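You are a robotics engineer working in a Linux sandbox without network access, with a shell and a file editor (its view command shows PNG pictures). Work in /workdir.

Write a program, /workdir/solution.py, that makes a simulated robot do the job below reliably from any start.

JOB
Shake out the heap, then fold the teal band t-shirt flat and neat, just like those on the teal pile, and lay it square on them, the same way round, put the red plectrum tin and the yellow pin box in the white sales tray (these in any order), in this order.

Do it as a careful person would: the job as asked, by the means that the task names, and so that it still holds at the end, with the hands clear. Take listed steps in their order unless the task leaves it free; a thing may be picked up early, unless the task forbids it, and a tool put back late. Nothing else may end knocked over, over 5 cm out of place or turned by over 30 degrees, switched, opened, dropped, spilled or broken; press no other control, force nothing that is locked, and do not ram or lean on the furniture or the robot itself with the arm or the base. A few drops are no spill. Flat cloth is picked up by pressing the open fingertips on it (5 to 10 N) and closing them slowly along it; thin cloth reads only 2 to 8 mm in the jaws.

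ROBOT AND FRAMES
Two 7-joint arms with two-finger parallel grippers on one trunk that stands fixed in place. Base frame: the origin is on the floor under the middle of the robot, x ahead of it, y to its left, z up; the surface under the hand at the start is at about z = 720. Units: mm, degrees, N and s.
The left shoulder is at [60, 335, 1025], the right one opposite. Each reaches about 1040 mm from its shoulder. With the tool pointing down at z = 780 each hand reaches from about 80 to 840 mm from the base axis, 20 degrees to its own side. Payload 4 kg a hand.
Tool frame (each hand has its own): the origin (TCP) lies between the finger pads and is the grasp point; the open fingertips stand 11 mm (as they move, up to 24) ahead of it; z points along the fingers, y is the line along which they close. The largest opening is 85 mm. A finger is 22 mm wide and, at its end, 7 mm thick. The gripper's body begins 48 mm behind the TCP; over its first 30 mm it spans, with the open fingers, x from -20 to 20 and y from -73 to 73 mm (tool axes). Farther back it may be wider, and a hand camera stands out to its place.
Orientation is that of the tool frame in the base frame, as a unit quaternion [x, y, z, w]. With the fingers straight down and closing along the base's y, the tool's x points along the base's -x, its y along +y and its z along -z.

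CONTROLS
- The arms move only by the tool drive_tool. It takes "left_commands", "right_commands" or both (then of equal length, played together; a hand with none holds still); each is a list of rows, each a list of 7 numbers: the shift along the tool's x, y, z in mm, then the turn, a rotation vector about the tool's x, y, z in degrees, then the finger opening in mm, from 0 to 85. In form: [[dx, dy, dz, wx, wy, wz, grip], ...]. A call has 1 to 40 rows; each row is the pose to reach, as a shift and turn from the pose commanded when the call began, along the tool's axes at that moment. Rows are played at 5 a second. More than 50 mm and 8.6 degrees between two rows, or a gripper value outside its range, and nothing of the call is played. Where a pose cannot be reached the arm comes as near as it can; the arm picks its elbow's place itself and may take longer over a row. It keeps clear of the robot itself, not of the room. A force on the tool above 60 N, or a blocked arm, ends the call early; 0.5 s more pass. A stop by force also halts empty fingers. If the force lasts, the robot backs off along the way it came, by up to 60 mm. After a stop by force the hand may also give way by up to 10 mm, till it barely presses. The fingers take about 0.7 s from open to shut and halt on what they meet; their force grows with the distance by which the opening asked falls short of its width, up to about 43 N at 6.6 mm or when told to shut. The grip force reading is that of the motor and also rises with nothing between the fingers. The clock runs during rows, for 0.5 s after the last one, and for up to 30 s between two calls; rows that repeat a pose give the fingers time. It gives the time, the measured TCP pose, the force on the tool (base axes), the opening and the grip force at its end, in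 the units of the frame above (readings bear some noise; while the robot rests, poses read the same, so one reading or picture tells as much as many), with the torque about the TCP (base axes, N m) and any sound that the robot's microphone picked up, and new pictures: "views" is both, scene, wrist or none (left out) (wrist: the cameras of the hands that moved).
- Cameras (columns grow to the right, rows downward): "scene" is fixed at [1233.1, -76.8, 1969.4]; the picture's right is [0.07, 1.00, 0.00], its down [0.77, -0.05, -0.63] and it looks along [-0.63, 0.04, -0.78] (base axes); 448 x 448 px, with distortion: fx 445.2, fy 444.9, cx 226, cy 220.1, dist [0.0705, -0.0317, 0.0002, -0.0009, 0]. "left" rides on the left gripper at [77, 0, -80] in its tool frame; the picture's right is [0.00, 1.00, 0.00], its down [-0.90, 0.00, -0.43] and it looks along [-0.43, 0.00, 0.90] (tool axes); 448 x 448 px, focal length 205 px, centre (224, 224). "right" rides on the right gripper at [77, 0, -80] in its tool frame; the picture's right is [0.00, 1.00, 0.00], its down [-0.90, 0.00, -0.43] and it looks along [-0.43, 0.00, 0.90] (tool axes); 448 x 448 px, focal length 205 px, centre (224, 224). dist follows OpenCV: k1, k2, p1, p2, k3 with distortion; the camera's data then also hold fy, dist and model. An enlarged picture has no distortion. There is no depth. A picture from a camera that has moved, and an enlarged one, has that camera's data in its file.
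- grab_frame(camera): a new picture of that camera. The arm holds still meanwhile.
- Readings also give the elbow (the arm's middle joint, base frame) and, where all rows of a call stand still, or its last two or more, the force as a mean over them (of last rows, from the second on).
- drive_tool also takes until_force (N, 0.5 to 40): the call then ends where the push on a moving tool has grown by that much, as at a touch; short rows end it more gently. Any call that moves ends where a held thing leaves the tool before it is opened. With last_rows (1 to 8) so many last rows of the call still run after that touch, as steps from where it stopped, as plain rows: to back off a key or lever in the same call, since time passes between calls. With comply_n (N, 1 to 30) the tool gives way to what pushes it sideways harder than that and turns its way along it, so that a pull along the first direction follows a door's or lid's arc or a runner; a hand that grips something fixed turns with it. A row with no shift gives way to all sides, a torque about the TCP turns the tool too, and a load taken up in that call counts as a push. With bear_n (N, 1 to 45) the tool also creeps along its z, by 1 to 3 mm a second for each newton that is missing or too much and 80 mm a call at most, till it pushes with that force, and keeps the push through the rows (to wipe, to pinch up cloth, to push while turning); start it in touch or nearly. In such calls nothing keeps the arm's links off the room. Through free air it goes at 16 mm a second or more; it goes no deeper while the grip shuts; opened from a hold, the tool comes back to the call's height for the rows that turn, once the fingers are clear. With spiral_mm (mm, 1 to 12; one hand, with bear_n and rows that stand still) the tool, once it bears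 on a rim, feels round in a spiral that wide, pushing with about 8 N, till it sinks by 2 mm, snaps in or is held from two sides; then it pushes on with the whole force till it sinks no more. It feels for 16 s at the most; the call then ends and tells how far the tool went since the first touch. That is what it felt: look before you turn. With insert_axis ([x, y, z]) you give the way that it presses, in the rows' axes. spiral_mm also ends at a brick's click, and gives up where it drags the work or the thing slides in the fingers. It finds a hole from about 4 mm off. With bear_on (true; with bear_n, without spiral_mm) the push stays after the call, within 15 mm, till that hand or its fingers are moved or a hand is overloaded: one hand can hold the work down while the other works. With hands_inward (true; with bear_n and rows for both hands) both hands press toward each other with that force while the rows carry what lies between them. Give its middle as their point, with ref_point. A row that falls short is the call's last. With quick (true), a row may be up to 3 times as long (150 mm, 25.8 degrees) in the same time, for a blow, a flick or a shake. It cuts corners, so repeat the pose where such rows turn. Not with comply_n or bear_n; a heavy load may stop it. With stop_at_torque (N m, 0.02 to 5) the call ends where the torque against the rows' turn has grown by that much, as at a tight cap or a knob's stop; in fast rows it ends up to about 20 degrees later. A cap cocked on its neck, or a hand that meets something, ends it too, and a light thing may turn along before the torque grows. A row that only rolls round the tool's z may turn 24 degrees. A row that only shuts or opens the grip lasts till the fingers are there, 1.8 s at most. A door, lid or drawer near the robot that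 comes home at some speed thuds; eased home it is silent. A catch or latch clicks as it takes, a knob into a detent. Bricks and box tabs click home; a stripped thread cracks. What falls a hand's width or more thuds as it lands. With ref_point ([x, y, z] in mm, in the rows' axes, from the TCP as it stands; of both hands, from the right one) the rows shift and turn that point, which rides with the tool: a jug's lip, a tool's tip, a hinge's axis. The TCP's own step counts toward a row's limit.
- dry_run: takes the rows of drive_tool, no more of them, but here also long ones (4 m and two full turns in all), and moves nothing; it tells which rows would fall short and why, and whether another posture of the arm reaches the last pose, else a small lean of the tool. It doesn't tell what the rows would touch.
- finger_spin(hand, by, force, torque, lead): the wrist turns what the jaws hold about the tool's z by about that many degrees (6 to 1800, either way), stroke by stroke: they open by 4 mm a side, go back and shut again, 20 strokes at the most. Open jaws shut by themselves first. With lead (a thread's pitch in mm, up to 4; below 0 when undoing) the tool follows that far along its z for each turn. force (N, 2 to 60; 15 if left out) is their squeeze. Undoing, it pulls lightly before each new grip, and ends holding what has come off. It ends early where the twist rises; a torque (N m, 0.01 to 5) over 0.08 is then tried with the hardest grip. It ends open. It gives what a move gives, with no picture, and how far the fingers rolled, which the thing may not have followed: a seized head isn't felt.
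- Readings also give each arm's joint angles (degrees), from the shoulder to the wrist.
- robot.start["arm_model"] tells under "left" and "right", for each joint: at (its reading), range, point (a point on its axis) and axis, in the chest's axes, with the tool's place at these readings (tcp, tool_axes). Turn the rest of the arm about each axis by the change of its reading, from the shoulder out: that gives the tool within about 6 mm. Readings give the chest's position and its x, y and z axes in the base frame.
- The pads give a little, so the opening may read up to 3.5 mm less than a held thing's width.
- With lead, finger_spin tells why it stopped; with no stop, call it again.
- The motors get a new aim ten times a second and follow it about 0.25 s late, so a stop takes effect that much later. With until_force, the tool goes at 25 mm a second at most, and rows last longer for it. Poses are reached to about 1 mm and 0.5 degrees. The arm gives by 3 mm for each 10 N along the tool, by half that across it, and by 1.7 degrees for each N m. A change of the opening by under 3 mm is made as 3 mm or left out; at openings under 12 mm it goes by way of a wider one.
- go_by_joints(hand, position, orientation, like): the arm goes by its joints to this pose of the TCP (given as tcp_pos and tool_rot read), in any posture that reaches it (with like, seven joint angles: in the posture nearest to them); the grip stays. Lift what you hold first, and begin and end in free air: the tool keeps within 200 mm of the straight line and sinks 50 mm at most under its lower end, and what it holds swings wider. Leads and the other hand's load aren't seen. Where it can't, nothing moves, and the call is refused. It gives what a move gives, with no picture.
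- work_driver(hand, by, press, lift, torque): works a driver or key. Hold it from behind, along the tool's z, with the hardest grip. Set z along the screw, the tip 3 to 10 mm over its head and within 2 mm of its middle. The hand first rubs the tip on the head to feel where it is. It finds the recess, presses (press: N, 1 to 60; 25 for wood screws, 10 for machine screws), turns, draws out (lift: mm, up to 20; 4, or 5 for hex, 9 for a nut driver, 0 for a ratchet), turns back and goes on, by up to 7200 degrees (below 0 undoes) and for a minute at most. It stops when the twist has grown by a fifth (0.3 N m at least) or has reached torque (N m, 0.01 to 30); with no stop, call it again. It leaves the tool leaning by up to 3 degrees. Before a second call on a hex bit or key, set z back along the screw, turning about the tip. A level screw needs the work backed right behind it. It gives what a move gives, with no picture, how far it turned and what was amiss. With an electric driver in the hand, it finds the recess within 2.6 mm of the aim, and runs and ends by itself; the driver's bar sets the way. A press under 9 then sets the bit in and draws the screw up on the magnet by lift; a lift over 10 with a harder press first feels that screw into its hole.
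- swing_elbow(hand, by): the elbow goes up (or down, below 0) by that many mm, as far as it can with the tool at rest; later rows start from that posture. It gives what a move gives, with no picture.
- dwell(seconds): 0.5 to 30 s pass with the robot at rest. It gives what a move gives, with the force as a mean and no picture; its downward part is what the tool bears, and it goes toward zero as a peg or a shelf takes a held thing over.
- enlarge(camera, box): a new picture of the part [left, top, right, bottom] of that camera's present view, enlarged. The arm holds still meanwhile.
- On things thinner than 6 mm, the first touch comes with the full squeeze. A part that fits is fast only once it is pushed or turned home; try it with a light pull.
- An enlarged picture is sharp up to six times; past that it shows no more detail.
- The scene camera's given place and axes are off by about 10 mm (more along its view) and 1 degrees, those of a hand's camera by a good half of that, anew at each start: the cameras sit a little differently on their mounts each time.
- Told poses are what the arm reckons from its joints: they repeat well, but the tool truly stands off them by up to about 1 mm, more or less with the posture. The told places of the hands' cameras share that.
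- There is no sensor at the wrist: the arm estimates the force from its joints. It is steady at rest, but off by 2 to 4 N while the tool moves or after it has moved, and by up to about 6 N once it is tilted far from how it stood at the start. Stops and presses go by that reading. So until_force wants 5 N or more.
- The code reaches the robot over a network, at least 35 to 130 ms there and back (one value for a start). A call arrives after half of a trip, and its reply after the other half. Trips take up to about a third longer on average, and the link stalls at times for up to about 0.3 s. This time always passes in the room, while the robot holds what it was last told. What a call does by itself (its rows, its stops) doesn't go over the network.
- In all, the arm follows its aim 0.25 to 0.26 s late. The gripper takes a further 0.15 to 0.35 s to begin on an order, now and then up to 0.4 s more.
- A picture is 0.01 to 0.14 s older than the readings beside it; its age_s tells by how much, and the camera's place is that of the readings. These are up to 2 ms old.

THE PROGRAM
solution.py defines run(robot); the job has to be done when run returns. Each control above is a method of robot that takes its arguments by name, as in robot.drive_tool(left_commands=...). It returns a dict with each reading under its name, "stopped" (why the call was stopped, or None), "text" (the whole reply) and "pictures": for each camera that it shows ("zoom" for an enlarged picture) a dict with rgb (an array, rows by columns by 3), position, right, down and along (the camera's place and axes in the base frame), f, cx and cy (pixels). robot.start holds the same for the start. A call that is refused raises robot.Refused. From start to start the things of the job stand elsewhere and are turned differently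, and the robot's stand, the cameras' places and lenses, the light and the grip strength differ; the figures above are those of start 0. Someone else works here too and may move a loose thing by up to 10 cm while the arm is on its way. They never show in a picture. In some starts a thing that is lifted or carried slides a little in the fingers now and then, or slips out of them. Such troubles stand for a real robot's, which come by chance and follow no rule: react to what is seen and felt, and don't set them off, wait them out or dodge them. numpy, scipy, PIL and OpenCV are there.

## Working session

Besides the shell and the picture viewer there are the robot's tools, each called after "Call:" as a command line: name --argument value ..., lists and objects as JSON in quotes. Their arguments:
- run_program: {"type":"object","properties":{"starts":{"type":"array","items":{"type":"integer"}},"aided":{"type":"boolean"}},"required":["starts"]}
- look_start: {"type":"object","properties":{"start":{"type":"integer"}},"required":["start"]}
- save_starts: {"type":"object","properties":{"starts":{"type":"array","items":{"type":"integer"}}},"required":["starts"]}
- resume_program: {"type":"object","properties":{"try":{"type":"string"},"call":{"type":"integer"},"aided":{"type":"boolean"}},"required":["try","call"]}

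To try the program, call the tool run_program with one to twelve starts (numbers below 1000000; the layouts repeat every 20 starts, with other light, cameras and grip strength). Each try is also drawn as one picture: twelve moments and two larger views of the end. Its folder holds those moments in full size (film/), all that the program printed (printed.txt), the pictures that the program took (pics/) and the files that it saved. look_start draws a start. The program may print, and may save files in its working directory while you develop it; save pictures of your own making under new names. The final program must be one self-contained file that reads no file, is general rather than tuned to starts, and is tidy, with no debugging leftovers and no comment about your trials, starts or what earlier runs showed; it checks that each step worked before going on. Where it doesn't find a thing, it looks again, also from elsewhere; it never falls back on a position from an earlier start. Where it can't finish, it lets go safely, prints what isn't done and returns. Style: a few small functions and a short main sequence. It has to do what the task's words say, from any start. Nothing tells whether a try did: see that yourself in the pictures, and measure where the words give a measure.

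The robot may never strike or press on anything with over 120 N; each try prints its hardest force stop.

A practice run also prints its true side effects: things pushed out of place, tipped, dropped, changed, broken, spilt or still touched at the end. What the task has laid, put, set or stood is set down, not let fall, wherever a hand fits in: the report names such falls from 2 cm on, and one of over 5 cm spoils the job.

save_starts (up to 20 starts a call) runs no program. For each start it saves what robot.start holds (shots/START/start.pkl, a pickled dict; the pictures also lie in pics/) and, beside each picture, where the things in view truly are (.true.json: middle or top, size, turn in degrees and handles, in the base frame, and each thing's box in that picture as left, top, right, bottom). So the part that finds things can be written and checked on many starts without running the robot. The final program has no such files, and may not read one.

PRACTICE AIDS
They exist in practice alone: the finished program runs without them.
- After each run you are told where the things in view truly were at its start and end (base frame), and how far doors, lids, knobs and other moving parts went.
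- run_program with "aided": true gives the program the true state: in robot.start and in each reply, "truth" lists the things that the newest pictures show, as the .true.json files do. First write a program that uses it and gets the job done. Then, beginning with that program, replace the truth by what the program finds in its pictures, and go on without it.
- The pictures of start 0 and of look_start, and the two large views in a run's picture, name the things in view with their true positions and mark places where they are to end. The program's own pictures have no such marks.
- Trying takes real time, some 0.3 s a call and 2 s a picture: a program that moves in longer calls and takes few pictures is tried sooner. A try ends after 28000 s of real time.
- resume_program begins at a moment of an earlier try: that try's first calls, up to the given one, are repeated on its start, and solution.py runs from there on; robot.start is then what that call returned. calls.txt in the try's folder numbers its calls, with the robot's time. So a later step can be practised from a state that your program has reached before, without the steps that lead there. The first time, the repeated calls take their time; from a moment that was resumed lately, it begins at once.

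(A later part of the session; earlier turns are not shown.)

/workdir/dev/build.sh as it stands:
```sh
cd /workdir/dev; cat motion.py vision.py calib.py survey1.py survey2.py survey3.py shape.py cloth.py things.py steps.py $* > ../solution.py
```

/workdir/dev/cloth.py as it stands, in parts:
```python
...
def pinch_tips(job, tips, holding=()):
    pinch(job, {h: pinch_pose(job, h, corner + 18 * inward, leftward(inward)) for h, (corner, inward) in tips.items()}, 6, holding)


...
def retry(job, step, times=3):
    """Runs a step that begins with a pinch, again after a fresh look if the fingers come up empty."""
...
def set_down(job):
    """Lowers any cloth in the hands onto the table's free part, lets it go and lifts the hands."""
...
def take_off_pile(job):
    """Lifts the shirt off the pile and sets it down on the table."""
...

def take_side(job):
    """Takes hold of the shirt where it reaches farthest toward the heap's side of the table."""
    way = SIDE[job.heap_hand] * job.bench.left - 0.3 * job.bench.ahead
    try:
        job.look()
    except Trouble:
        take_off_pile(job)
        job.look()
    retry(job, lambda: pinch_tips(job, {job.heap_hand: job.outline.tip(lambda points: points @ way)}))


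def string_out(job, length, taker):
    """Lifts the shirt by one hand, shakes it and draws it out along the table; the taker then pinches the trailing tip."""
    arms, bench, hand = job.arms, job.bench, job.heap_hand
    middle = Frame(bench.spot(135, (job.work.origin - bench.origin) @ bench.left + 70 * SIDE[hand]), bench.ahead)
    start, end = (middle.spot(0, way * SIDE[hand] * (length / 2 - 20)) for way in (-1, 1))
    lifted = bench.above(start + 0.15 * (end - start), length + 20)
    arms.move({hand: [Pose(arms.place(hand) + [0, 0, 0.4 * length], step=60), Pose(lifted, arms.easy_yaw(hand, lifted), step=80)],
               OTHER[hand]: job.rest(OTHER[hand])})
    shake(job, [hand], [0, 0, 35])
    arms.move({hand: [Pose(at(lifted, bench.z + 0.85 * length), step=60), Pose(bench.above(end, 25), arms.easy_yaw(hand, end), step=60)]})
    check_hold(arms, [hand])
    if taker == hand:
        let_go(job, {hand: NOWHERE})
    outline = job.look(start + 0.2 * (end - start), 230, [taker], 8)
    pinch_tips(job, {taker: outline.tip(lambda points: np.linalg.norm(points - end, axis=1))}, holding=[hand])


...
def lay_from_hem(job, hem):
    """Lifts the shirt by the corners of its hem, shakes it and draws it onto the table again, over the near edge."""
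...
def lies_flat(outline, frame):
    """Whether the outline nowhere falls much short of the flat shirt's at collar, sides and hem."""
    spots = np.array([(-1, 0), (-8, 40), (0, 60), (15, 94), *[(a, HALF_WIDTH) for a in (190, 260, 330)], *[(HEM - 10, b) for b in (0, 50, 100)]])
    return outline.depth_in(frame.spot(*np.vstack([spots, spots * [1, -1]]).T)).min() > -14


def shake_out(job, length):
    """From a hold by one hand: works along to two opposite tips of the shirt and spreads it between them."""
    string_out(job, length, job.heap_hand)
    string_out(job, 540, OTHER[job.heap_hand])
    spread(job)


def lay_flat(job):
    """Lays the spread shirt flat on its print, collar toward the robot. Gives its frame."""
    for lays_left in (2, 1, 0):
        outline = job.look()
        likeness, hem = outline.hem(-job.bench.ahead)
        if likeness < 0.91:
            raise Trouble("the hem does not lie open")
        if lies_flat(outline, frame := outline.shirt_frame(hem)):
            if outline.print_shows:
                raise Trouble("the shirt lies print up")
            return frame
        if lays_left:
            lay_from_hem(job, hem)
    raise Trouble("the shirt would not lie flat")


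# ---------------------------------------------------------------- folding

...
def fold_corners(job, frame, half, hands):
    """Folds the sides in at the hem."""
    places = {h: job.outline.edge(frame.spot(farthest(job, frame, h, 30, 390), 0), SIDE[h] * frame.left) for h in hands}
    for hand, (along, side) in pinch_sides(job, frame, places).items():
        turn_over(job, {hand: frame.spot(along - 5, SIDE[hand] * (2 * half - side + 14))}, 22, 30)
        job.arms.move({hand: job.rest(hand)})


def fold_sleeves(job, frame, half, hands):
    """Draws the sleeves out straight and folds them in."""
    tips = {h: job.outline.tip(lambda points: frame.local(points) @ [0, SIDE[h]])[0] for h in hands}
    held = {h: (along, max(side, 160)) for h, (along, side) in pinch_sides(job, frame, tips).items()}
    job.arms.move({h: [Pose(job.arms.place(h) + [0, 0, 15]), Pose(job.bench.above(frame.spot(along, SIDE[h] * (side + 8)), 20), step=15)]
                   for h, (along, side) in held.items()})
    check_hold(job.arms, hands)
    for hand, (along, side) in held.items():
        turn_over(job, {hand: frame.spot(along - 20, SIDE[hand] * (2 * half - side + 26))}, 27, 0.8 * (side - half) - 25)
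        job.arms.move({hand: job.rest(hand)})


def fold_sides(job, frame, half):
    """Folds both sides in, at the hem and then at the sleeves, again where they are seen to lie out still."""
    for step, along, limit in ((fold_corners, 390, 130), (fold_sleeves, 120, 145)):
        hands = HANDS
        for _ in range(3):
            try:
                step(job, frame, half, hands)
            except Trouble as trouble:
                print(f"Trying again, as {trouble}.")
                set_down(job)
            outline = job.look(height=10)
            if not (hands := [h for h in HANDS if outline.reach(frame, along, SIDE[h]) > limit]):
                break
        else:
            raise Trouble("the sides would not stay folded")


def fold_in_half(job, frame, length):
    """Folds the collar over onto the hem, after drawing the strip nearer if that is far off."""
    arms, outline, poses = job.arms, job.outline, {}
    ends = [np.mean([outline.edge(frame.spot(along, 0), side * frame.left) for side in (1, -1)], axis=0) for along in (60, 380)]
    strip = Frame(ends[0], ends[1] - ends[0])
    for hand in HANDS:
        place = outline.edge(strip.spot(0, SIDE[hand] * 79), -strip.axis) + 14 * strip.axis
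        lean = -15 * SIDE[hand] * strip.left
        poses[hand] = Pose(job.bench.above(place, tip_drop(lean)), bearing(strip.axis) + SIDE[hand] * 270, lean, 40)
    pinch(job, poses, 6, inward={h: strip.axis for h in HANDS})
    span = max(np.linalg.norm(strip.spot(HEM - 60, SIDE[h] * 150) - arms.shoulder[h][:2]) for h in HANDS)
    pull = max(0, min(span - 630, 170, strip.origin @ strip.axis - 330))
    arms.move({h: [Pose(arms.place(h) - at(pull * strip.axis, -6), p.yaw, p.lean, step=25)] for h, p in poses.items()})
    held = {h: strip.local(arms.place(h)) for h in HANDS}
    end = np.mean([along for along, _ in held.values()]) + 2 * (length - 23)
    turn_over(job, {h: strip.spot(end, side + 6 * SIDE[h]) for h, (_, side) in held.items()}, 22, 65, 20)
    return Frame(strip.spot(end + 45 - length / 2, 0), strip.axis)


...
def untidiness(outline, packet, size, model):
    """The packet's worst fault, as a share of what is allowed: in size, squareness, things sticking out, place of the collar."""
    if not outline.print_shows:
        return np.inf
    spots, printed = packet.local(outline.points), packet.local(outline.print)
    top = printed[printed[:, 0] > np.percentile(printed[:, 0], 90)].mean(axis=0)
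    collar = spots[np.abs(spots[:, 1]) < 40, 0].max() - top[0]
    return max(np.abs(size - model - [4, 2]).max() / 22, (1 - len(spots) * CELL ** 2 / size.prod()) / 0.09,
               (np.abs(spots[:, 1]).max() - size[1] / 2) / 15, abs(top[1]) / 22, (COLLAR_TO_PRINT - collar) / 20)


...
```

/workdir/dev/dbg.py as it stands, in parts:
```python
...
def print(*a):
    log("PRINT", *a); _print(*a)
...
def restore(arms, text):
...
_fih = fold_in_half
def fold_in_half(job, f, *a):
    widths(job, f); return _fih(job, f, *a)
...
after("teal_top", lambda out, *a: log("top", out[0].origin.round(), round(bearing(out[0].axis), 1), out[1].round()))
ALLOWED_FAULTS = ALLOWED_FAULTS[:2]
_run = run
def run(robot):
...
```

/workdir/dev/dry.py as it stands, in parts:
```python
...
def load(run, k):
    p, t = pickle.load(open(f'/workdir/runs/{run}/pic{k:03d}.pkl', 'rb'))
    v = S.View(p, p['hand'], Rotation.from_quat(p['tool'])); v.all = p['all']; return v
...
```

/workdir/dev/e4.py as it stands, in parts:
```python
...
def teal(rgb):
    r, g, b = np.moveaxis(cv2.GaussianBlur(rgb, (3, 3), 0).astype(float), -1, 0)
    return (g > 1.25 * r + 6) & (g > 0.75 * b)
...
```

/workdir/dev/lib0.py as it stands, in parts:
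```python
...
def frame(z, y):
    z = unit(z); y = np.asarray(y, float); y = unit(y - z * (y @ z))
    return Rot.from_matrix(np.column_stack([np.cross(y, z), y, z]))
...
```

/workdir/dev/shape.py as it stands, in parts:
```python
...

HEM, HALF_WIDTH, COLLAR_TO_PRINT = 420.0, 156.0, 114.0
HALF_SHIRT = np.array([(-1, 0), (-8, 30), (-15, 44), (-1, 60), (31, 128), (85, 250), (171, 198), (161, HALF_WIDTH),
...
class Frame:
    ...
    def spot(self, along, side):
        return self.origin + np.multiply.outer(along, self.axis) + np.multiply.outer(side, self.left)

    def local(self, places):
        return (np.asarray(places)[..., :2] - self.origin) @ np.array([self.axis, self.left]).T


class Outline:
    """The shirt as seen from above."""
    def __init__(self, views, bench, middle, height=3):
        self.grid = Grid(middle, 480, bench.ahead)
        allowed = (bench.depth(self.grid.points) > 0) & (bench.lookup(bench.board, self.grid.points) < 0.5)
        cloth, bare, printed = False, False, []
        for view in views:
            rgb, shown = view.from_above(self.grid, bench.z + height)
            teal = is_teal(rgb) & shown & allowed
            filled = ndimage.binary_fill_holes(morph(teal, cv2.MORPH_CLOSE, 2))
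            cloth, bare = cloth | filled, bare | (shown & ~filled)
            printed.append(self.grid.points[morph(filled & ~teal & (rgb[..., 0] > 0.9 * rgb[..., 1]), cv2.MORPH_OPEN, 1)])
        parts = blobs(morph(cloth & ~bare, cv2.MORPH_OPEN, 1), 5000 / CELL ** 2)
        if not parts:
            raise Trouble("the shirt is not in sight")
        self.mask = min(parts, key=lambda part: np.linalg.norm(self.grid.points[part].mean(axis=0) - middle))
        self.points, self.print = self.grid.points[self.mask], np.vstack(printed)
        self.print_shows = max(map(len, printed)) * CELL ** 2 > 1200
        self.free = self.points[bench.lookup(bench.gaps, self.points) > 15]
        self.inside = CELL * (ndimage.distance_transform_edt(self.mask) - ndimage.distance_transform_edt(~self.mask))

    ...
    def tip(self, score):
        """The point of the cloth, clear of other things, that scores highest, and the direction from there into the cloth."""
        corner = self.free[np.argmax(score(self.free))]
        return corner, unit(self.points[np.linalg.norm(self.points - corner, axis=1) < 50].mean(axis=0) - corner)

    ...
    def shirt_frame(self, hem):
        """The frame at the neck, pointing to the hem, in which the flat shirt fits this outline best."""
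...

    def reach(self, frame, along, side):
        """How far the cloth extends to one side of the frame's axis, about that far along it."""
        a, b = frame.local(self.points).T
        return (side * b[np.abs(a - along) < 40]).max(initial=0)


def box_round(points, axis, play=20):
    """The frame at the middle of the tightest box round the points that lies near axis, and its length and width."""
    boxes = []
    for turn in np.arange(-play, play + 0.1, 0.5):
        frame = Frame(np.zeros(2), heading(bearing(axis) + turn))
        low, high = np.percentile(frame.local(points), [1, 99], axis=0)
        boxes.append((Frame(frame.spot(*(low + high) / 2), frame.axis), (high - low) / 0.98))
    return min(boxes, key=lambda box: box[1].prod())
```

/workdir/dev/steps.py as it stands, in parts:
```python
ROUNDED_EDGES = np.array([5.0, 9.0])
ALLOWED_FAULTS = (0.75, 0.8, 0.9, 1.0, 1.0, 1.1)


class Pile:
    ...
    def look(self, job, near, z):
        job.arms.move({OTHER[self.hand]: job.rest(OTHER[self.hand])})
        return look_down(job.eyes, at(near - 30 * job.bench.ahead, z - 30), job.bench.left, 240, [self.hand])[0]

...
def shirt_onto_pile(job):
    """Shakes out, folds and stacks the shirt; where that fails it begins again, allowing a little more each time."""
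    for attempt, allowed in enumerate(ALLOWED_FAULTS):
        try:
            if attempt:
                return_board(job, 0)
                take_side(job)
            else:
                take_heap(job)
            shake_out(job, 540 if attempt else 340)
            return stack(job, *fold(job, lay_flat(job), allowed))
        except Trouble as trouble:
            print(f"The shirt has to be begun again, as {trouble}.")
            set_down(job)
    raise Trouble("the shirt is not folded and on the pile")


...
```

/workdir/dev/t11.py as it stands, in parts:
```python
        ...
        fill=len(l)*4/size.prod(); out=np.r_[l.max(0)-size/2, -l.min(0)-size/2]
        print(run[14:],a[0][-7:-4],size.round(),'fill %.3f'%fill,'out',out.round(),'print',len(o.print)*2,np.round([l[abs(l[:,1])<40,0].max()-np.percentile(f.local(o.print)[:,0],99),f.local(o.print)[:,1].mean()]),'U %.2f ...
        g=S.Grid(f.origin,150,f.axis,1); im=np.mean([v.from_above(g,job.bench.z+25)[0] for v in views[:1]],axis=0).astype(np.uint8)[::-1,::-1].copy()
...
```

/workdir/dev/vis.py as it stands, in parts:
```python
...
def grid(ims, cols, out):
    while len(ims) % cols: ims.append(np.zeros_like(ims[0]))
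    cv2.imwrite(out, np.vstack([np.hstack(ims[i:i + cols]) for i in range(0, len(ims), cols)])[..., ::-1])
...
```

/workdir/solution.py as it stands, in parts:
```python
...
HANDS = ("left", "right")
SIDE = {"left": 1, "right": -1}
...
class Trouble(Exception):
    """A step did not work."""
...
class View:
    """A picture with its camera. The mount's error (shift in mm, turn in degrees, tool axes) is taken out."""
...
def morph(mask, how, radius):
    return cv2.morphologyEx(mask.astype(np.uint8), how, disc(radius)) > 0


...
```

View /workdir/v/b.png

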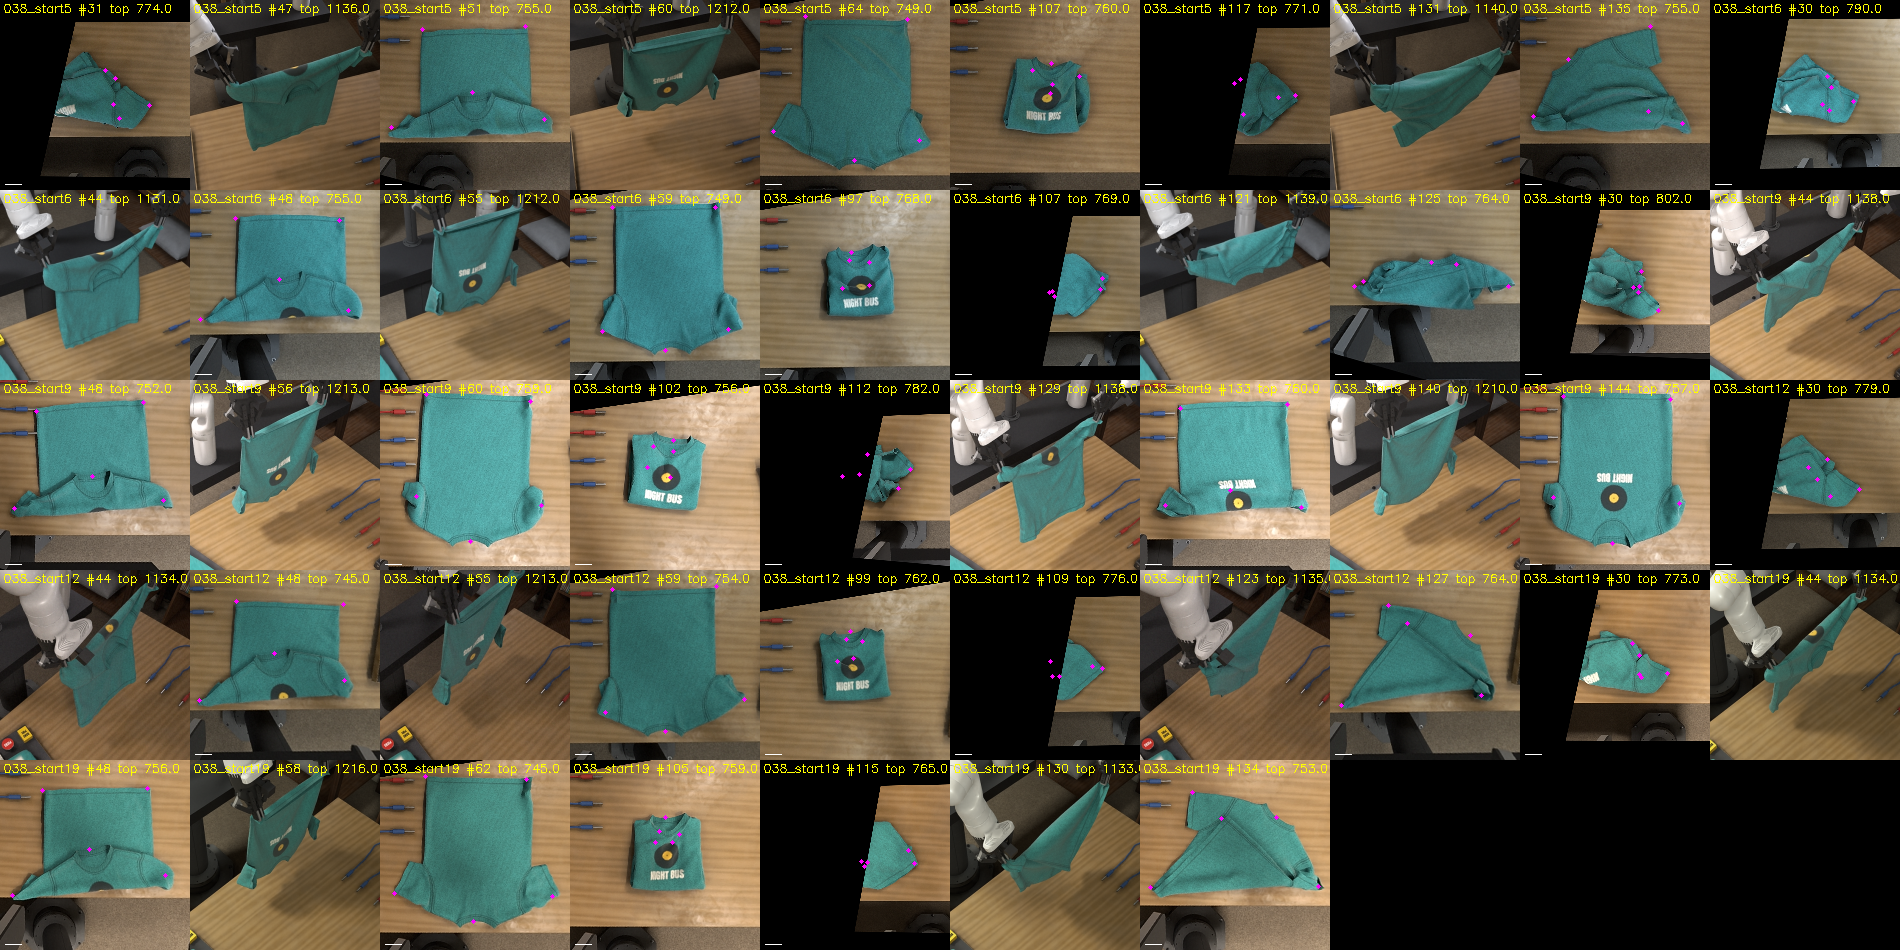

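```bash
cd /workdir; python dev/show.py 038_start10 4 420 0 'find_packet|snap|side_view|stack/find'; grep -h "^top" runs/038_start10/log.txt; grep -n "fill_tray" runs/038_start12/log.txt | grep -v enlarge | cut -c1-170 | head -40; grep "^found" runs/038_start12/log.txt
```

```text
top [ 614. -413.] 7.0 [202. 172.]
top [ 615. -413.] 7.0 [208. 177.]
top [ 615. -415.] 6.5 [207. 176.]
top [ 616. -412.] 7.0 [207. 195.]
151:#131 t=257.5 real=1730 n=5 r [397.0, -359.8, 966.1] F[1.4, 0.7, 0.6] o=84.9 q=[-29, 16, -30, 106, 8, 65, -11] @fill_tray/find_thing
154:#133 t=259.5 real=1734 n=2 r [398.3, -359.7, 967.9] F[0.5, -1.1, -0.5] o=84.9 q=[-28, 16, -30, 106, 9, 66, -12] @fill_tray/find_thing
157:#135 t=261.1 real=1736 n=2 r [397.4, -360.8, 967.2] F[-1.3, -1.0, 0.3] o=84.9 q=[-29, 16, -30, 107, 8, 65, -12] @fill_tray/find_thing
159:#137 t=262.5 real=1739 n=2 r [352.8, -353.3, 992.2] F[-1.0, 0.9, 0.2] o=84.9 q=[-30, 10, -30, 109, 5, 71, -9] @fill_tray/find_thing
162:#139 t=264.2 real=1742 n=2 r [404.8, -309.6, 966.0] F[1.0, -0.4, 1.1] o=84.9 q=[-20, 17, -31, 105, 10, 67, -22] @fill_tray/find_thing
165:#141 t=267.3 real=1746 n=3 r [421.9, -319.3, 802.8] F[-0.2, -1.1, 0.5] o=53.9 q=[15, 27, 13, 138, 55, -2, -67] @fill_tray/take_thing
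166:#142 t=268.9 real=1748 n=4 r [421.6, -319.7, 778.6] F[-0.5, -0.7, 1.2] o=53.9 q=[22, 32, 23, 140, 47, -10, -59] @fill_tray/take_thing/creep
167:#143 t=270.3 real=1750 n=4 r [422.1, -319.3, 778.7] F[0.3, -1.1, 2.1] o=41.9 q=[19, 32, 19, 139, 48, -8, -61] @fill_tray/take_thing
168:#144 t=272.5 real=1755 n=7 r [402.1, -448.1, 803.2] F[0.6, -1.6, 0.3] o=41.9 q=[-25, 27, -2, 138, 62, -5, -47] @fill_tray/lay_in_tray
169:#145 t=274.3 real=1758 n=4 r [404.3, -448.4, 782.8] F[1.1, -1.4, 0.5] o=41.9 q=[-15, 31, 11, 139, 57, -13, -42] !stopped in row 4 (right hand): the force on the tool 
170:#146 t=275.4 real=1762 n=2 r [404.4, -448.5, 782.5] F[-0.2, -1.1, 1.8] o=41.9 q=[-15, 31, 11, 139, 57, -13, -42] !stopped in row 2 (right hand): the force on the tool
171:#147 t=278.4 real=1767 n=8 r [403.1, -448.0, 893.0] F[-0.5, -0.6, 0.0] o=50.8 q=[-72, 21, -60, 130, 39, 25, -26] @fill_tray/release
172:#148 t=280.3 real=1769 n=2 r [390.8, -425.9, 966.8] F[-1.5, -1.1, 0.8] o=85.2 q=[-58, 22, -55, 105, 18, 68, -11] @fill_tray/find_thing
175:#150 t=282.0 real=1772 n=2 r [389.1, -425.0, 966.5] F[0.5, -0.5, 0.9] o=85.2 q=[-57, 22, -54, 105, 18, 68, -11] @fill_tray/find_thing
178:#152 t=284.8 real=1776 n=3 r [418.8, -238.4, 1005.4] F[-0.2, 0.1, 0.5] o=85.2 q=[-24, 22, -55, 97, 20, 75, -43] @fill_tray/find_thing
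181:#154 t=287.1 real=1780 n=2 r [420.8, -234.1, 1004.1] F[-1.0, -2.1, 0.4] o=85.2 q=[-22, 23, -54, 97, 20, 75, -44] @fill_tray/find_thing
184:#156 t=290.3 real=1786 n=3 r [432.7, -252.2, 802.0] F[-0.8, -2.0, -0.3] o=46.5 q=[-8, 35, -37, 136, 100, 31, -126] @fill_tray/take_thing
185:#157 t=291.9 real=1787 n=4 r [434.2, -251.3, 777.4] F[-0.8, -2.0, 0.6] o=46.5 q=[-7, 40, -38, 137, 109, 35, -134] @fill_tray/take_thing/creep
186:#158 t=294.0 real=1789 n=4 r [434.1, -251.3, 777.5] F[-0.9, -2.1, 0.5] o=26.4 q=[-7, 40, -38, 137, 109, 35, -134] @fill_tray/take_thing
188:#159 t=296.6 real=1792 n=8 r [433.9, -251.9, 887.3] F[-1.7, -0.6, -0.4] o=34.4 q=[-22, 22, -52, 130, 64, 33, -90] @fill_tray/release
189:#160 t=299.0 real=1794 n=4 r [394.3, -426.0, 967.3] F[0.3, -0.3, -1.2] o=85.2 q=[-66, 34, -77, 104, 32, 75, -27] @fill_tray/find_thing
192:#162 t=300.8 real=1797 n=2 r [385.3, -454.1, 967.1] F[0.0, -1.2, 1.0] o=85.2 q=[-72, 35, -77, 104, 32, 75, -23] @fill_tray/find_thing
195:#164 t=303.0 real=1801 n=4 r [419.1, -234.9, 1005.0] F[0.1, -0.4, 0.5] o=85.2 q=[-30, 30, -70, 96, 29, 80, -53] @fill_tray/find_thing
198:#166 t=304.6 real=1804 n=2 r [430.6, -304.4, 985.0] F[-1.1, -1.6, 0.7] o=85.2 q=[-42, 32, -71, 99, 30, 77, -44] @fill_tray/find_thing
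201:#168 t=307.5 real=1808 n=3 r [442.7, -316.5, 802.6] F[-0.2, -0.9, 0.6] o=46.5 q=[-42, 47, -63, 137, 103, 41, -96] @fill_tray/take_thing
202:#169 t=309.2 real=1810 n=4 r [442.7, -319.0, 776.4] F[0.1, -1.3, 0.5] o=46.5 q=[-40, 52, -60, 138, 111, 45, -102] @fill_tray/take_thing/creep
203:#170 t=311.1 real=1813 n=4 r [443.8, -318.5, 777.5] F[-0.6, -1.9, -1.0] o=34.1 q=[-40, 52, -60, 137, 108, 44, -100] @fill_tray/take_thing
204:#171 t=312.9 real=1816 n=5 r [416.7, -395.1, 803.4] F[-1.4, -1.0, -0.3] o=34.1 q=[-53, 43, -60, 136, 93, 37, -89] @fill_tray/lay_in_tray
205:#172 t=314.7 real=1818 n=4 r [417.6, -394.4, 783.3] F[-1.0, -1.8, 0.6] o=34.1 q=[-51, 47, -58, 137, 101, 39, -96] !stopped in row 4 (right hand): the force on the too
206:#173 t=315.8 real=1821 n=2 r [416.9, -393.9, 782.7] F[-1.2, -1.6, 0.8] o=34.1 q=[-51, 47, -58, 138, 103, 39, -97] !stopped in row 2 (right hand): the force on the too
207:#174 t=318.0 real=1824 n=8 r [417.7, -394.1, 893.1] F[-1.2, -0.9, -1.1] o=41.9 q=[-67, 33, -78, 130, 62, 41, -60] @fill_tray/release
208:#175 t=319.9 real=1826 n=2 r [395.7, -426.2, 966.0] F[0.7, 0.1, 0.1] o=85.2 q=[-67, 36, -78, 104, 33, 75, -28] @fill_tray/find_thing
211:#177 t=321.6 real=1829 n=2 r [384.1, -454.7, 967.6] F[-1.2, -1.1, 0.1] o=85.2 q=[-72, 37, -80, 104, 34, 76, -25] @fill_tray/find_thing
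214:#179 t=323.3 real=1831 n=2 r [395.0, -425.5, 966.6] F[-0.1, -0.2, 0.1] o=85.2 q=[-66, 36, -78, 104, 33, 76, -29] @fill_tray/find_thing
found white sales tray [ 414.4 -423.5] 82
found red plectrum tin [ 427.9 -320.5] 45
found yellow pin box [ 440.9 -255. ] 172
found red plectrum tin [ 427.9 -320.5] 90
found white sales tray [ 419.7 -424.6] 81
found red plectrum tin [ 410.1 -449.7] 135
found yellow pin box [ 442.8 -253.4] 171
found yellow pin box [ 442.8 -253.4] 171
found white sales tray [ 419.7 -424.8] 81
found red plectrum tin [ 409.6 -449.2] 135
found yellow pin box [ 452.4 -315.4] 4
found yellow pin box [ 451.6 -316.7] 4
found white sales tray [ 419.8 -424.7] 81
found red plectrum tin [ 409.8 -450.1] 27
found yellow pin box [ 422.5 -395.3] 172
```

View /workdir/v/b.png

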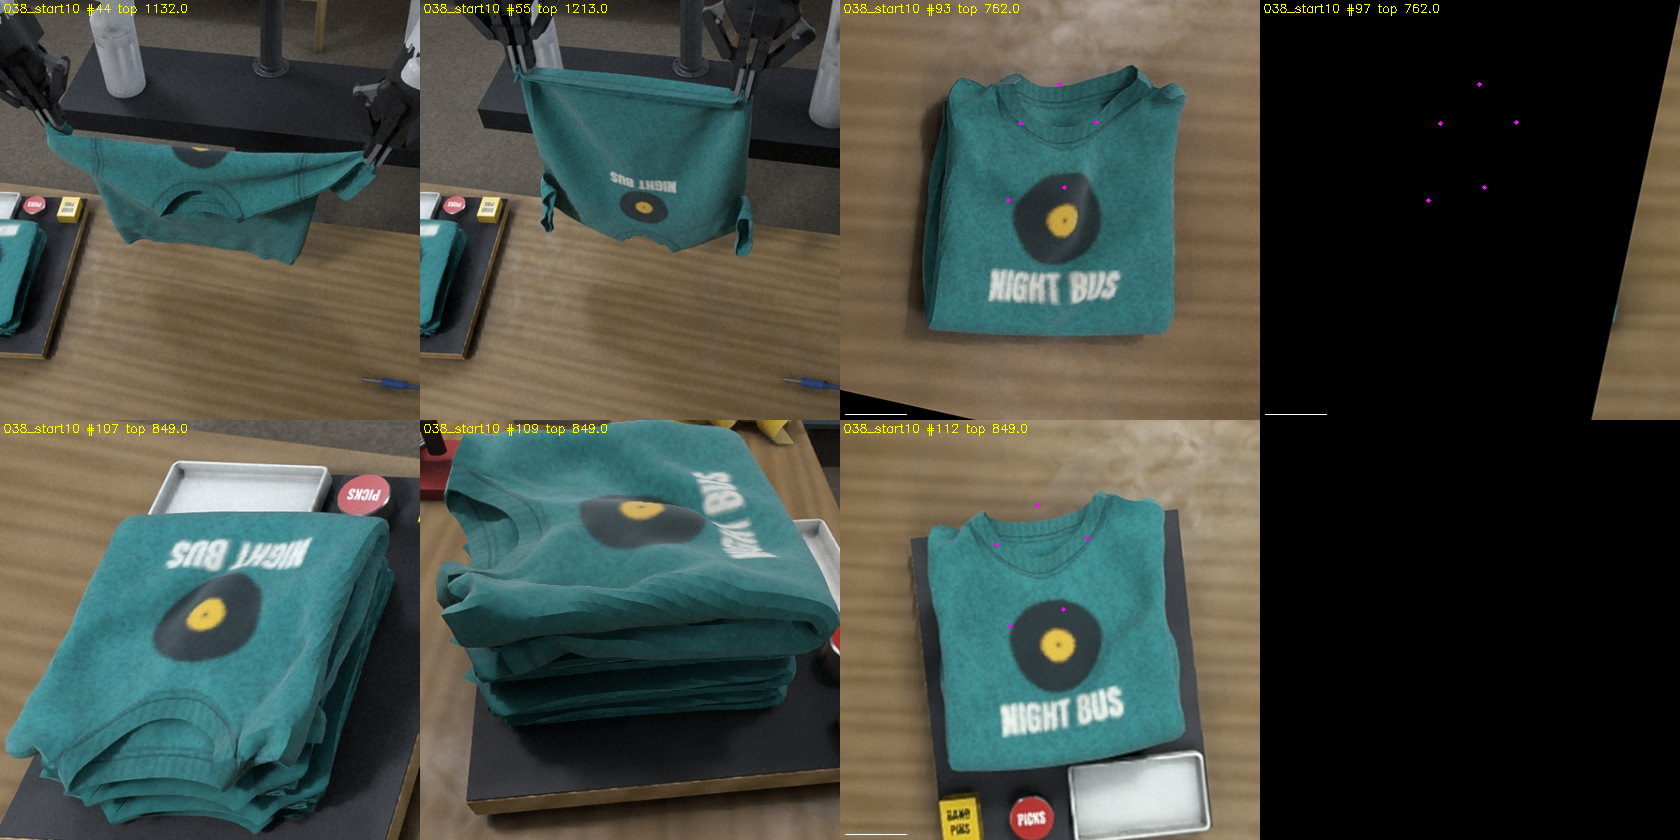

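```bash
cd /workdir; python - <<'E'
import sys; sys.path.insert(0,'dev'); from ed import sub
sub('cloth.py',
 ("(2 * half - side + 14))}, 22, 30)","(2 * half - max(side, 126)))}, 22, 30)"),
 ("(2 * half - side + 26))}, 27, 0.8 * (side - half) - 25)","(2 * half - side + 18))}, 27, 0.8 * (side - half) - 23)"),
 ("+ 2 * (length - 23)","+ 2 * (length - 11)"),
 ("size - model - [4, 2]).max() / 22","size - model - [8, 4]).max() / 22"),
 (("def fold_sides(job","def fold_in_half("),'''def fold_sides(job, frame, half):
    """Folds both sides in, at the hem and then at the sleeves, again where they are seen to lie out still."""
    for _ in range(7):
        corners, sleeves = ([h for h in HANDS if job.outline.reach(frame, SIDE[h], *part) > half + play]
                            for part, play in (((385, 430), 20), ((40, 170), 40)))
        if not corners and not sleeves:
            return
        try:
            fold_corners(job, frame, half, corners) if corners else fold_sleeves(job, frame, half, sleeves)
        except Trouble as trouble:
            print(f"Trying again, as {trouble}.")
            set_down(job)
        job.look(height=10)
    raise Trouble("the sides would not stay folded")


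'''),
 (("def take_side(job):","def string_out("),'''def take_side(job, side):
    """Takes hold of the shirt, with the heap's hand, where it reaches farthest toward that hand's side (1) or the other (-1)."""
    hand = job.heap_hand
    way, shoulder = side * SIDE[hand] * job.bench.left - 0.3 * job.bench.ahead, job.arms.shoulder[hand][:2]

    def score(points):
        return points @ way - 3 * np.maximum(0, np.linalg.norm(points - shoulder, axis=1) - 900)

    retry(job, lambda: pinch_tips(job, {hand: job.outline.tip(score)}))


def take_again(job):
    """Finds the shirt on the table, or else fetches it from the pile, and takes hold of it."""
    try:
        job.look()
    except Trouble:
        take_off_pile(job)
        job.look()
    take_side(job, -1)


'''),
 ("            return\n    take_side(job)","            return\n    take_side(job, 1)"),
 (("    for lays_left in (2, 1, 0):","# ---------------------------------------------------------------- folding"),'''    for turns_left in reversed(range(4)):
        outline = job.look()
        likeness, hem = outline.hem(-job.bench.ahead)
        if likeness < 0.91:
            raise Trouble("the hem does not lie open")
        if not outline.print_shows and lies_flat(outline, frame := outline.shirt_frame(hem)):
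            return frame
        if not turns_left:
            raise Trouble("the shirt would not lie flat on its print")
        if outline.print_shows:
            take_side(job, 1)
            shake_out(job, 540)
        else:
            lay_from_hem(job, hem)


'''))
sub('shape.py',
 (("    def reach(self","def box_round"),'''    def reach(self, frame, side, first, last):
        """How far the cloth extends to one side of the frame's axis, between those distances along it."""
        a, b = frame.local(self.points).T
        return (side * b[(first < a) & (a < last)]).max(initial=0)


'''),
 ("            printed.append(self.grid.points[morph(filled & ~teal & (rgb[..., 0] > 0.9 * rgb[..., 1]), cv2.MORPH_OPEN, 1)])\n",
  "            light = rgb[..., 0] > 0.9 * np.maximum(rgb[..., 1], rgb[teal, 1].sum() / max(teal.sum(), 1))\n            printed.append(self.grid.points[morph(filled & light, cv2.MORPH_OPEN, 1)])\n"))
sub('steps.py',
 ("ALLOWED_FAULTS = (0.75, 0.8, 0.9, 1.0, 1.0, 1.1)\n","ATTEMPTS = 12\n"),
 ("for attempt, allowed in enumerate(ALLOWED_FAULTS):","for attempt in range(ATTEMPTS):"),
 ("                take_side(job)\n","                take_again(job)\n"),
 ("lay_flat(job), allowed))","lay_flat(job), min(0.85 + 0.04 * attempt, 1.1)))"))
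sub('dbg.py',("ALLOWED_FAULTS = ALLOWED_FAULTS[:2]\n","ATTEMPTS = 2\n"))
E
sh dev/build.sh dbg.py; python dev/t11.py '03[3-8]*'
cat > dev/t12.py <<'E'
"""Replays the looks of lay_flat and fold_sides."""
import sys, glob, pickle, os, numpy as np, cv2
os.chdir('/tmp'); sys.path.insert(0,'/workdir'); sys.path.insert(0,'/workdir/dev')
import solution as S, zlib, base64
from scipy.spatial.transform import Rotation
for run in sorted(sum([glob.glob('/workdir/runs/'+p) for p in sys.argv[1:]],[])):
    pics=[(f,*pickle.load(open(f,'rb'))) for f in sorted(glob.glob(run+'/pic*.pkl'))]
    pics=[x for x in pics if x[1].get('who','').endswith(('lay_flat/look','fold_sides/look'))]
    job=S.restore(type('A',(),{})(), base64.b64encode(zlib.compress(open(run+'/bench.pkl','rb').read())))
    for a,b in zip(pics[::2],pics[1::2]):
        views=[S.View(p,p['hand'],Rotation.from_quat(p['tool']),job.eyes.mount[p['hand']]) for _,p,_ in (a,b)]
        lay='lay_flat' in a[1]['who']; o=S.Outline(views,job.bench,job.work.spot(200,0),3 if lay else 10)
        if lay: f=o.shirt_frame(o.hem(-job.bench.ahead)[1])
        print(run[14:],a[0][-7:-4],'lay' if lay else 'fold','print',len(o.print)*2,o.print_shows,[round(o.reach(f,s,*p)) for p in ((385,430),(40,170)) for s in (1,-1)])
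E
python dev/t12.py '038*' '036*'
```

```text
033_start0 095 [214. 206.] fill 0.961 out [10.  6.  2.  8.] print 2394 [116.  13.] U 0.80 top 757.0 neck [112.  10.] 722.0
033_start15 095 [202. 182.] fill 0.976 out [10.  2.  1.  3.] print 2454 [111.  25.] U 1.01 top 761.0 neck [95. 10.] 725.0
033_start9 097 [201. 216.] fill 0.981 out [11.  5.  1.  5.] print 2316 [118.  10.] U 1.09 top 766.0 neck [97. 18.] 726.0
035_start1 092 [203. 232.] fill 0.896 out [12.  2.  2.  8.] print 2384 [87. 21.] U 1.94 top 765.0 neck [73. -6.] 743.0
035_start13 091 [215. 192.] fill 0.949 out [11.  9.  3.  3.] print 2582 [106.   7.] U 0.63 top 758.0 neck [106.   7.] 722.0
035_start2 091 [210. 194.] fill 0.971 out [9. 3. 2. 2.] print 2332 [112.   4.] U 0.58 top 762.0 neck [100.  -5.] 722.0
036_start1 094 [194. 269.] fill 0.845 out [10.  9.  4.  9.] print 1610 [108.  -5.] U 3.59 top 777.0 neck [ 24. -20.] 752.0
036_start13 103 [215. 178.] fill 0.944 out [12.  5.  1.  3.] print 2418 [84.  3.] U 1.29 top 770.0 neck [ 94. -15.] 759.0
036_start18 096 [193. 195.] fill 0.957 out [6. 3. 2. 5.] print 1988 [93.  8.] U 1.27 top 767.0 neck [ 63. -37.] 753.0
036_start4 096 [219. 187.] fill 0.953 out [10.  3.  2.  7.] print 2492 [105.  11.] U 0.52 top 757.0 neck [103.   1.] 722.0
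036_start7 099 [213. 190.] fill 0.941 out [7. 3. 2. 5.] print 2564 [109.  -1.] U 0.66 top 757.0 neck [105. -12.] 723.0
037_start1 041 [231. 181.] fill 0.935 out [6. 7. 2. 5.] print 2342 [104.   7.] U 0.73 top 758.0 neck [108.  -4.] 722.0
038_start10 093 [202. 196.] fill 0.982 out [ 8.  2. -0.  2.] print 2138 [106.   4.] U 0.85 top 762.0 neck [101.  -7.] 724.0
038_start12 095 [201. 195.] fill 0.993 out [9. 2. 1. 6.] print 2358 [102.  14.] U 0.97 top 762.0 neck [101.   8.] 724.0
038_start19 101 [210. 206.] fill 0.965 out [12.  4. -0.  6.] print 2606 [104.   6.] U 0.74 top 759.0 neck [108.  -1.] 722.0
038_start5 103 [208. 232.] fill 0.932 out [8. 8. 2. 5.] print 2226 [102.  13.] U 1.77 top 760.0 neck [94.  1.] 721.0
038_start6 093 [196. 192.] fill 0.977 out [8. 2. 2. 3.] print 1616 [113.  12.] U 1.14 top 768.0 neck [94. 11.] 728.0
038_start9 098 [208. 210.] fill 0.993 out [7. 2. 3. 3.] print 2908 [117.   2.] U 0.78 top 756.0 neck [103. -13.] 728.0
036_start1 049 lay print 0 False [0, 0, 235, 203]
036_start1 060 lay print 0 False [152, 147, 199, 191]
036_start1 072 fold print 0 False [59, 81, 194, 189]
036_start1 085 fold print 0 False [106, 129, 80, 94]
036_start13 053 lay print 0 False [0, 0, 228, 205]
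036_start13 066 lay print 0 False [148, 142, 199, 216]
036_start13 078 fold print 0 False [80, 82, 195, 213]
036_start13 093 fold print 0 False [87, 82, 77, 86]
036_start18 048 lay print 0 False [0, 0, 236, 194]
036_start18 059 lay print 0 False [151, 151, 196, 200]
036_start18 073 fold print 0 False [83, 97, 196, 198]
036_start18 086 fold print 0 False [55, 99, 75, 82]
036_start4 048 lay print 0 False [0, 0, 255, 195]
036_start4 059 lay print 0 False [153, 157, 200, 228]
036_start4 073 fold print 0 False [89, 81, 198, 234]
036_start4 086 fold print 0 False [71, 81, 79, 94]
036_start7 050 lay print 0 False [0, 0, 236, 196]
036_start7 061 lay print 0 False [155, 156, 242, 191]
036_start7 077 fold print 0 False [89, 87, 240, 182]
036_start7 090 fold print 0 False [75, 93, 77, 83]
038_start10 048 lay print 0 False [0, 0, 248, 217]
038_start10 059 lay print 0 False [153, 151, 208, 236]
038_start10 071 fold print 0 False [81, 87, 206, 236]
038_start10 084 fold print 0 False [83, 89, 94, 99]
038_start12 048 lay print 0 False [0, 0, 224, 202]
038_start12 059 lay print 0 False [155, 158, 197, 240]
038_start12 073 fold print 0 False [93, 92, 198, 228]
038_start12 086 fold print 0 False [87, 90, 90, 105]
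038_start12 127 lay print 0 False [0, 0, 127, 141]
038_start19 048 lay print 0 False [0, 0, 212, 216]
038_start19 062 lay print 0 False [155, 147, 239, 240]
038_start19 079 fold print 0 False [89, 89, 237, 237]
038_start19 092 fold print 0 False [89, 89, 100, 100]
038_start19 134 lay print 0 False [0, 0, 132, 165]
038_start5 051 lay print 0 False [0, 0, 254, 218]
038_start5 064 lay print 0 False [155, 149, 247, 205]
038_start5 080 fold print 0 False [93, 107, 237, 205]
038_start5 093 fold print 0 False [91, 131, 99, 93]
038_start5 135 lay print 0 False [0, 0, 171, 117]
038_start6 048 lay print 0 False [0, 0, 238, 192]
038_start6 059 lay print 0 False [155, 147, 203, 203]
038_start6 071 fold print 0 False [87, 89, 203, 203]
038_start6 084 fold print 0 False [87, 69, 93, 94]
038_start6 125 lay print 0 False [0, 0, 0, 226]
038_start9 048 lay print 0 False [0, 0, 253, 222]
038_start9 060 lay print 0 False [155, 165, 201, 216]
038_start9 074 fold print 0 False [99, 93, 193, 208]
038_start9 088 fold print 0 False [65, 87, 111, 102]
038_start9 133 lay print 2056 True [0, 0, 225, 213]
038_start9 144 lay print 2812 True [156, 165, 201, 211]
```

```bash
cd /workdir; python - <<'E'
import sys; sys.path.insert(0,'dev'); from ed import sub
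sub('cloth.py',("printed[:, 0] > np.percentile(printed[:, 0], 90)]","printed[:, 0] > np.percentile(printed[:, 0], 98) - 35]"))
sub('shape.py',("420.0, 156.0, 114.0","420.0, 156.0, 124.0"))
sub('t11.py',("np.round([l[abs(l[:,1])<40,0].max()-np.percentile(f.local(o.print)[:,0],99),f.local(o.print)[:,1].mean()])","np.round([l[abs(l[:,1])<40,0].max(),0]-(q:=f.local(o.print))[q[:,0]>np.percentile(q[:,0],98)-35].mean(0))"))
E
sh dev/build.sh dbg.py; python dev/t11.py '03[3-8]*' | cut -d' ' -f1,3,4,12-; sh dev/build.sh;  python dev/dry.py 0 5 9 18 2>&1 | grep -v "^    [ry]" | cut -c1-200
```

```text
033_start0 [214. 206.] 2.  8.] print 2394 [128. -10.] U 0.80 top 757.0 neck [112.  10.] 722.0
033_start15 [202. 182.] 1.  3.] print 2454 [124. -15.] U 1.01 top 761.0 neck [95. 10.] 725.0
033_start9 [201. 216.] 1.  5.] print 2316 [125.  -7.] U 1.09 top 766.0 neck [97. 18.] 726.0
035_start1 [203. 232.] 2.  8.] print 2384 [ 99. -15.] U 1.94 top 765.0 neck [73. -6.] 743.0
035_start13 [215. 192.] 3.  3.] print 2582 [119.   3.] U 0.63 top 758.0 neck [106.   7.] 722.0
035_start2 [210. 194.] print 2332 [122.   1.] U 0.58 top 762.0 neck [100.  -5.] 722.0
036_start1 [194. 269.] 4.  9.] print 1610 [120.   5.] U 3.59 top 777.0 neck [ 24. -20.] 752.0
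036_start13 [215. 178.] 1.  3.] print 2418 [96.  1.] U 1.39 top 770.0 neck [ 94. -15.] 759.0
036_start18 [193. 195.] print 1988 [104.   2.] U 1.27 top 767.0 neck [ 63. -37.] 753.0
036_start4 [219. 187.] 2.  7.] print 2492 [116.  -3.] U 0.52 top 757.0 neck [103.   1.] 722.0
036_start7 [213. 190.] print 2564 [121.   3.] U 0.66 top 757.0 neck [105. -12.] 723.0
037_start1 [231. 181.] print 2342 [117.  -9.] U 0.73 top 758.0 neck [108.  -4.] 722.0
038_start10 [202. 196.] -0.  2.] print 2138 [117.   3.] U 0.85 top 762.0 neck [101.  -7.] 724.0
038_start12 [201. 195.] print 2358 [112. -10.] U 0.97 top 762.0 neck [101.   8.] 724.0
038_start19 [210. 206.]  6.] print 2606 [115.  -3.] U 0.74 top 759.0 neck [108.  -1.] 722.0
038_start5 [208. 232.] print 2226 [112.  -7.] U 1.77 top 760.0 neck [94.  1.] 721.0
038_start6 [196. 192.] print 1616 [121.  -5.] U 1.14 top 768.0 neck [94. 11.] 728.0
038_start9 [208. 210.] print 2908 [129.   2.] U 0.78 top 756.0 neck [103. -13.] 728.0
The folded shirt measures 218 x 186 mm, those on the pile 212 x 185 mm.
0 done t 202 work [404. -24.] depth 30.0 shift [0. 0.]
The folded shirt measures 218 x 186 mm, those on the pile 212 x 185 mm.
5 done t 233 work [595.  14.] depth 30.0 shift [-65. 200.]
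The folded shirt measures 218 x 186 mm, those on the pile 212 x 185 mm.
9 done t 232 work [ 351. -265.] depth 75.0 shift [-50. 141.]
The folded shirt measures 218 x 186 mm, those on the pile 212 x 185 mm.
18 done t 203 work [341. 186.] depth 120.0 shift [0. 0.]
```

```bash
cd /workdir; sh dev/build.sh; python dev/dry.py 16 2>&1 | cut -c1-200 | head -12; ls shots/16/pics; python - <<'E'
import json,cv2,numpy as np,pickle
d=json.load(open('/workdir/shots/16/pics/000_scene.true.json'))
for t in d['things']: print(t['name'],t.get('centre'),t.get('size'),t.get('yaw'))
s=pickle.load(open('/workdir/shots/16/start.pkl','rb'))
print({k:v for k,v in s.items() if k not in('pictures','arm_model','text','truth')})
ims=[cv2.resize(s['pictures'][k]['rgb'],(600,600)) for k in('scene','left','right')]
cv2.imwrite('/workdir/v/a.png',np.hstack(ims)[...,::-1])
E
```

```text
   TROUBLE the left hand does not reach the cloth run/shirt_onto_pile/lay_flat/lay_from_hem/pinch_pose/loud
The shirt has to be begun again, as the left hand does not reach the cloth.
   TROUBLE the left hand does not reach [ 583. -562.  742.] run/shirt_onto_pile/fold/retry/<lambda>/fold_in_half/turn_over/complete/loud
   TROUBLE the left hand does not reach [ 595. -575.  742.] run/shirt_onto_pile/fold/retry/<lambda>/fold_in_half/turn_over/complete/loud
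The shirt has to be begun again, as the left hand does not reach [ 595. -575.  742.].
   TROUBLE the left hand does not reach [ 583. -562.  742.] run/shirt_onto_pile/fold/retry/<lambda>/fold_in_half/turn_over/complete/loud
   TROUBLE the left hand does not reach [ 595. -575.  742.] run/shirt_onto_pile/fold/retry/<lambda>/fold_in_half/turn_over/complete/loud
The shirt has to be begun again, as the left hand does not reach [ 595. -575.  742.].
   TROUBLE the left hand does not reach [ 583. -562.  742.] run/shirt_onto_pile/fold/retry/<lambda>/fold_in_half/turn_over/complete/loud
   TROUBLE the left hand does not reach [ 595. -575.  742.] run/shirt_onto_pile/fold/retry/<lambda>/fold_in_half/turn_over/complete/loud
The shirt has to be begun again, as the left hand does not reach [ 595. -575.  742.].
   TROUBLE the left hand does not reach [ 583. -562.  742.] run/shirt_onto_pile/fold/retry/<lambda>/fold_in_half/turn_over/complete/loud
000_left.json
000_left.png
000_left.true.json
000_right.json
000_right.png
000_right.true.json
000_scene.json
000_scene.png
000_scene.true.json
teal band t-shirt [641.0, -167.0, 751.0] None None
red plectrum tin [33.0, -784.0, 758.0] [42.0, 42.0, 20.0] -126.0
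tray None [124.0, 69.0] -126.0
yellow pin box [75.0, -730.0, 759.0] [34.0, 46.0, 22.0] -126.0
folded teal t-shirt [146.0, -918.0, 800.0] [189.0, 229.0, 21.0] -126.0
folded teal t-shirt [158.0, -914.0, 779.0] [189.0, 229.0, 21.0] -124.0
white sales tray [-22.0, -872.0, 756.0] [130.0, 75.0, 16.0] -126.0
folded teal t-shirt [150.0, -916.0, 758.0] [189.0, 229.0, 21.0] -127.0
black merch board [110.0, -891.0, 734.0] [270.0, 320.0, 28.0] -126.0
{'stopped': None, 'time_s': 0.0, 'left_tcp_pos': [375.6, -26.4, 995.6], 'left_tool_rot': [0.0, 1.0, 0.0, 0.001], 'left_ft_force': [0.0, 0.0, 0.0], 'left_moment': [0.0, 0.0, 0.0], 'left_opening': 85.1, 'left_grasp_force': 0.0, 'left_joint angles': [50.7, 25.0, 3.6, 83.8, -1.6, 71.2, 133.1], 'left_elbow': [177.1, 196.1, 1406.0], 'right_tcp_pos': [64.6, -801.5, 1040.6], 'right_tool_rot': [0.0, 1.0, 0.0, 0.0], 'right_ft_force': [0.0, 0.0, 0.0], 'right_moment': [0.0, 0.0, 0.0], 'right_opening': 85.1, 'right_grasp_force': 0.1, 'right_joint angles': [-73.5, 23.6, 24.8, 79.2, -9.8, 79.4, -81.7], 'right_elbow': [103.0, -495.2, 1409.0], 'chest position': [-0.1, 0.0, 1024.8], 'chest axes': [[1.0, 0.0, 0.0], [0.0, 1.0, 0.0], [0.0, 0.0, 1.0]]}
```

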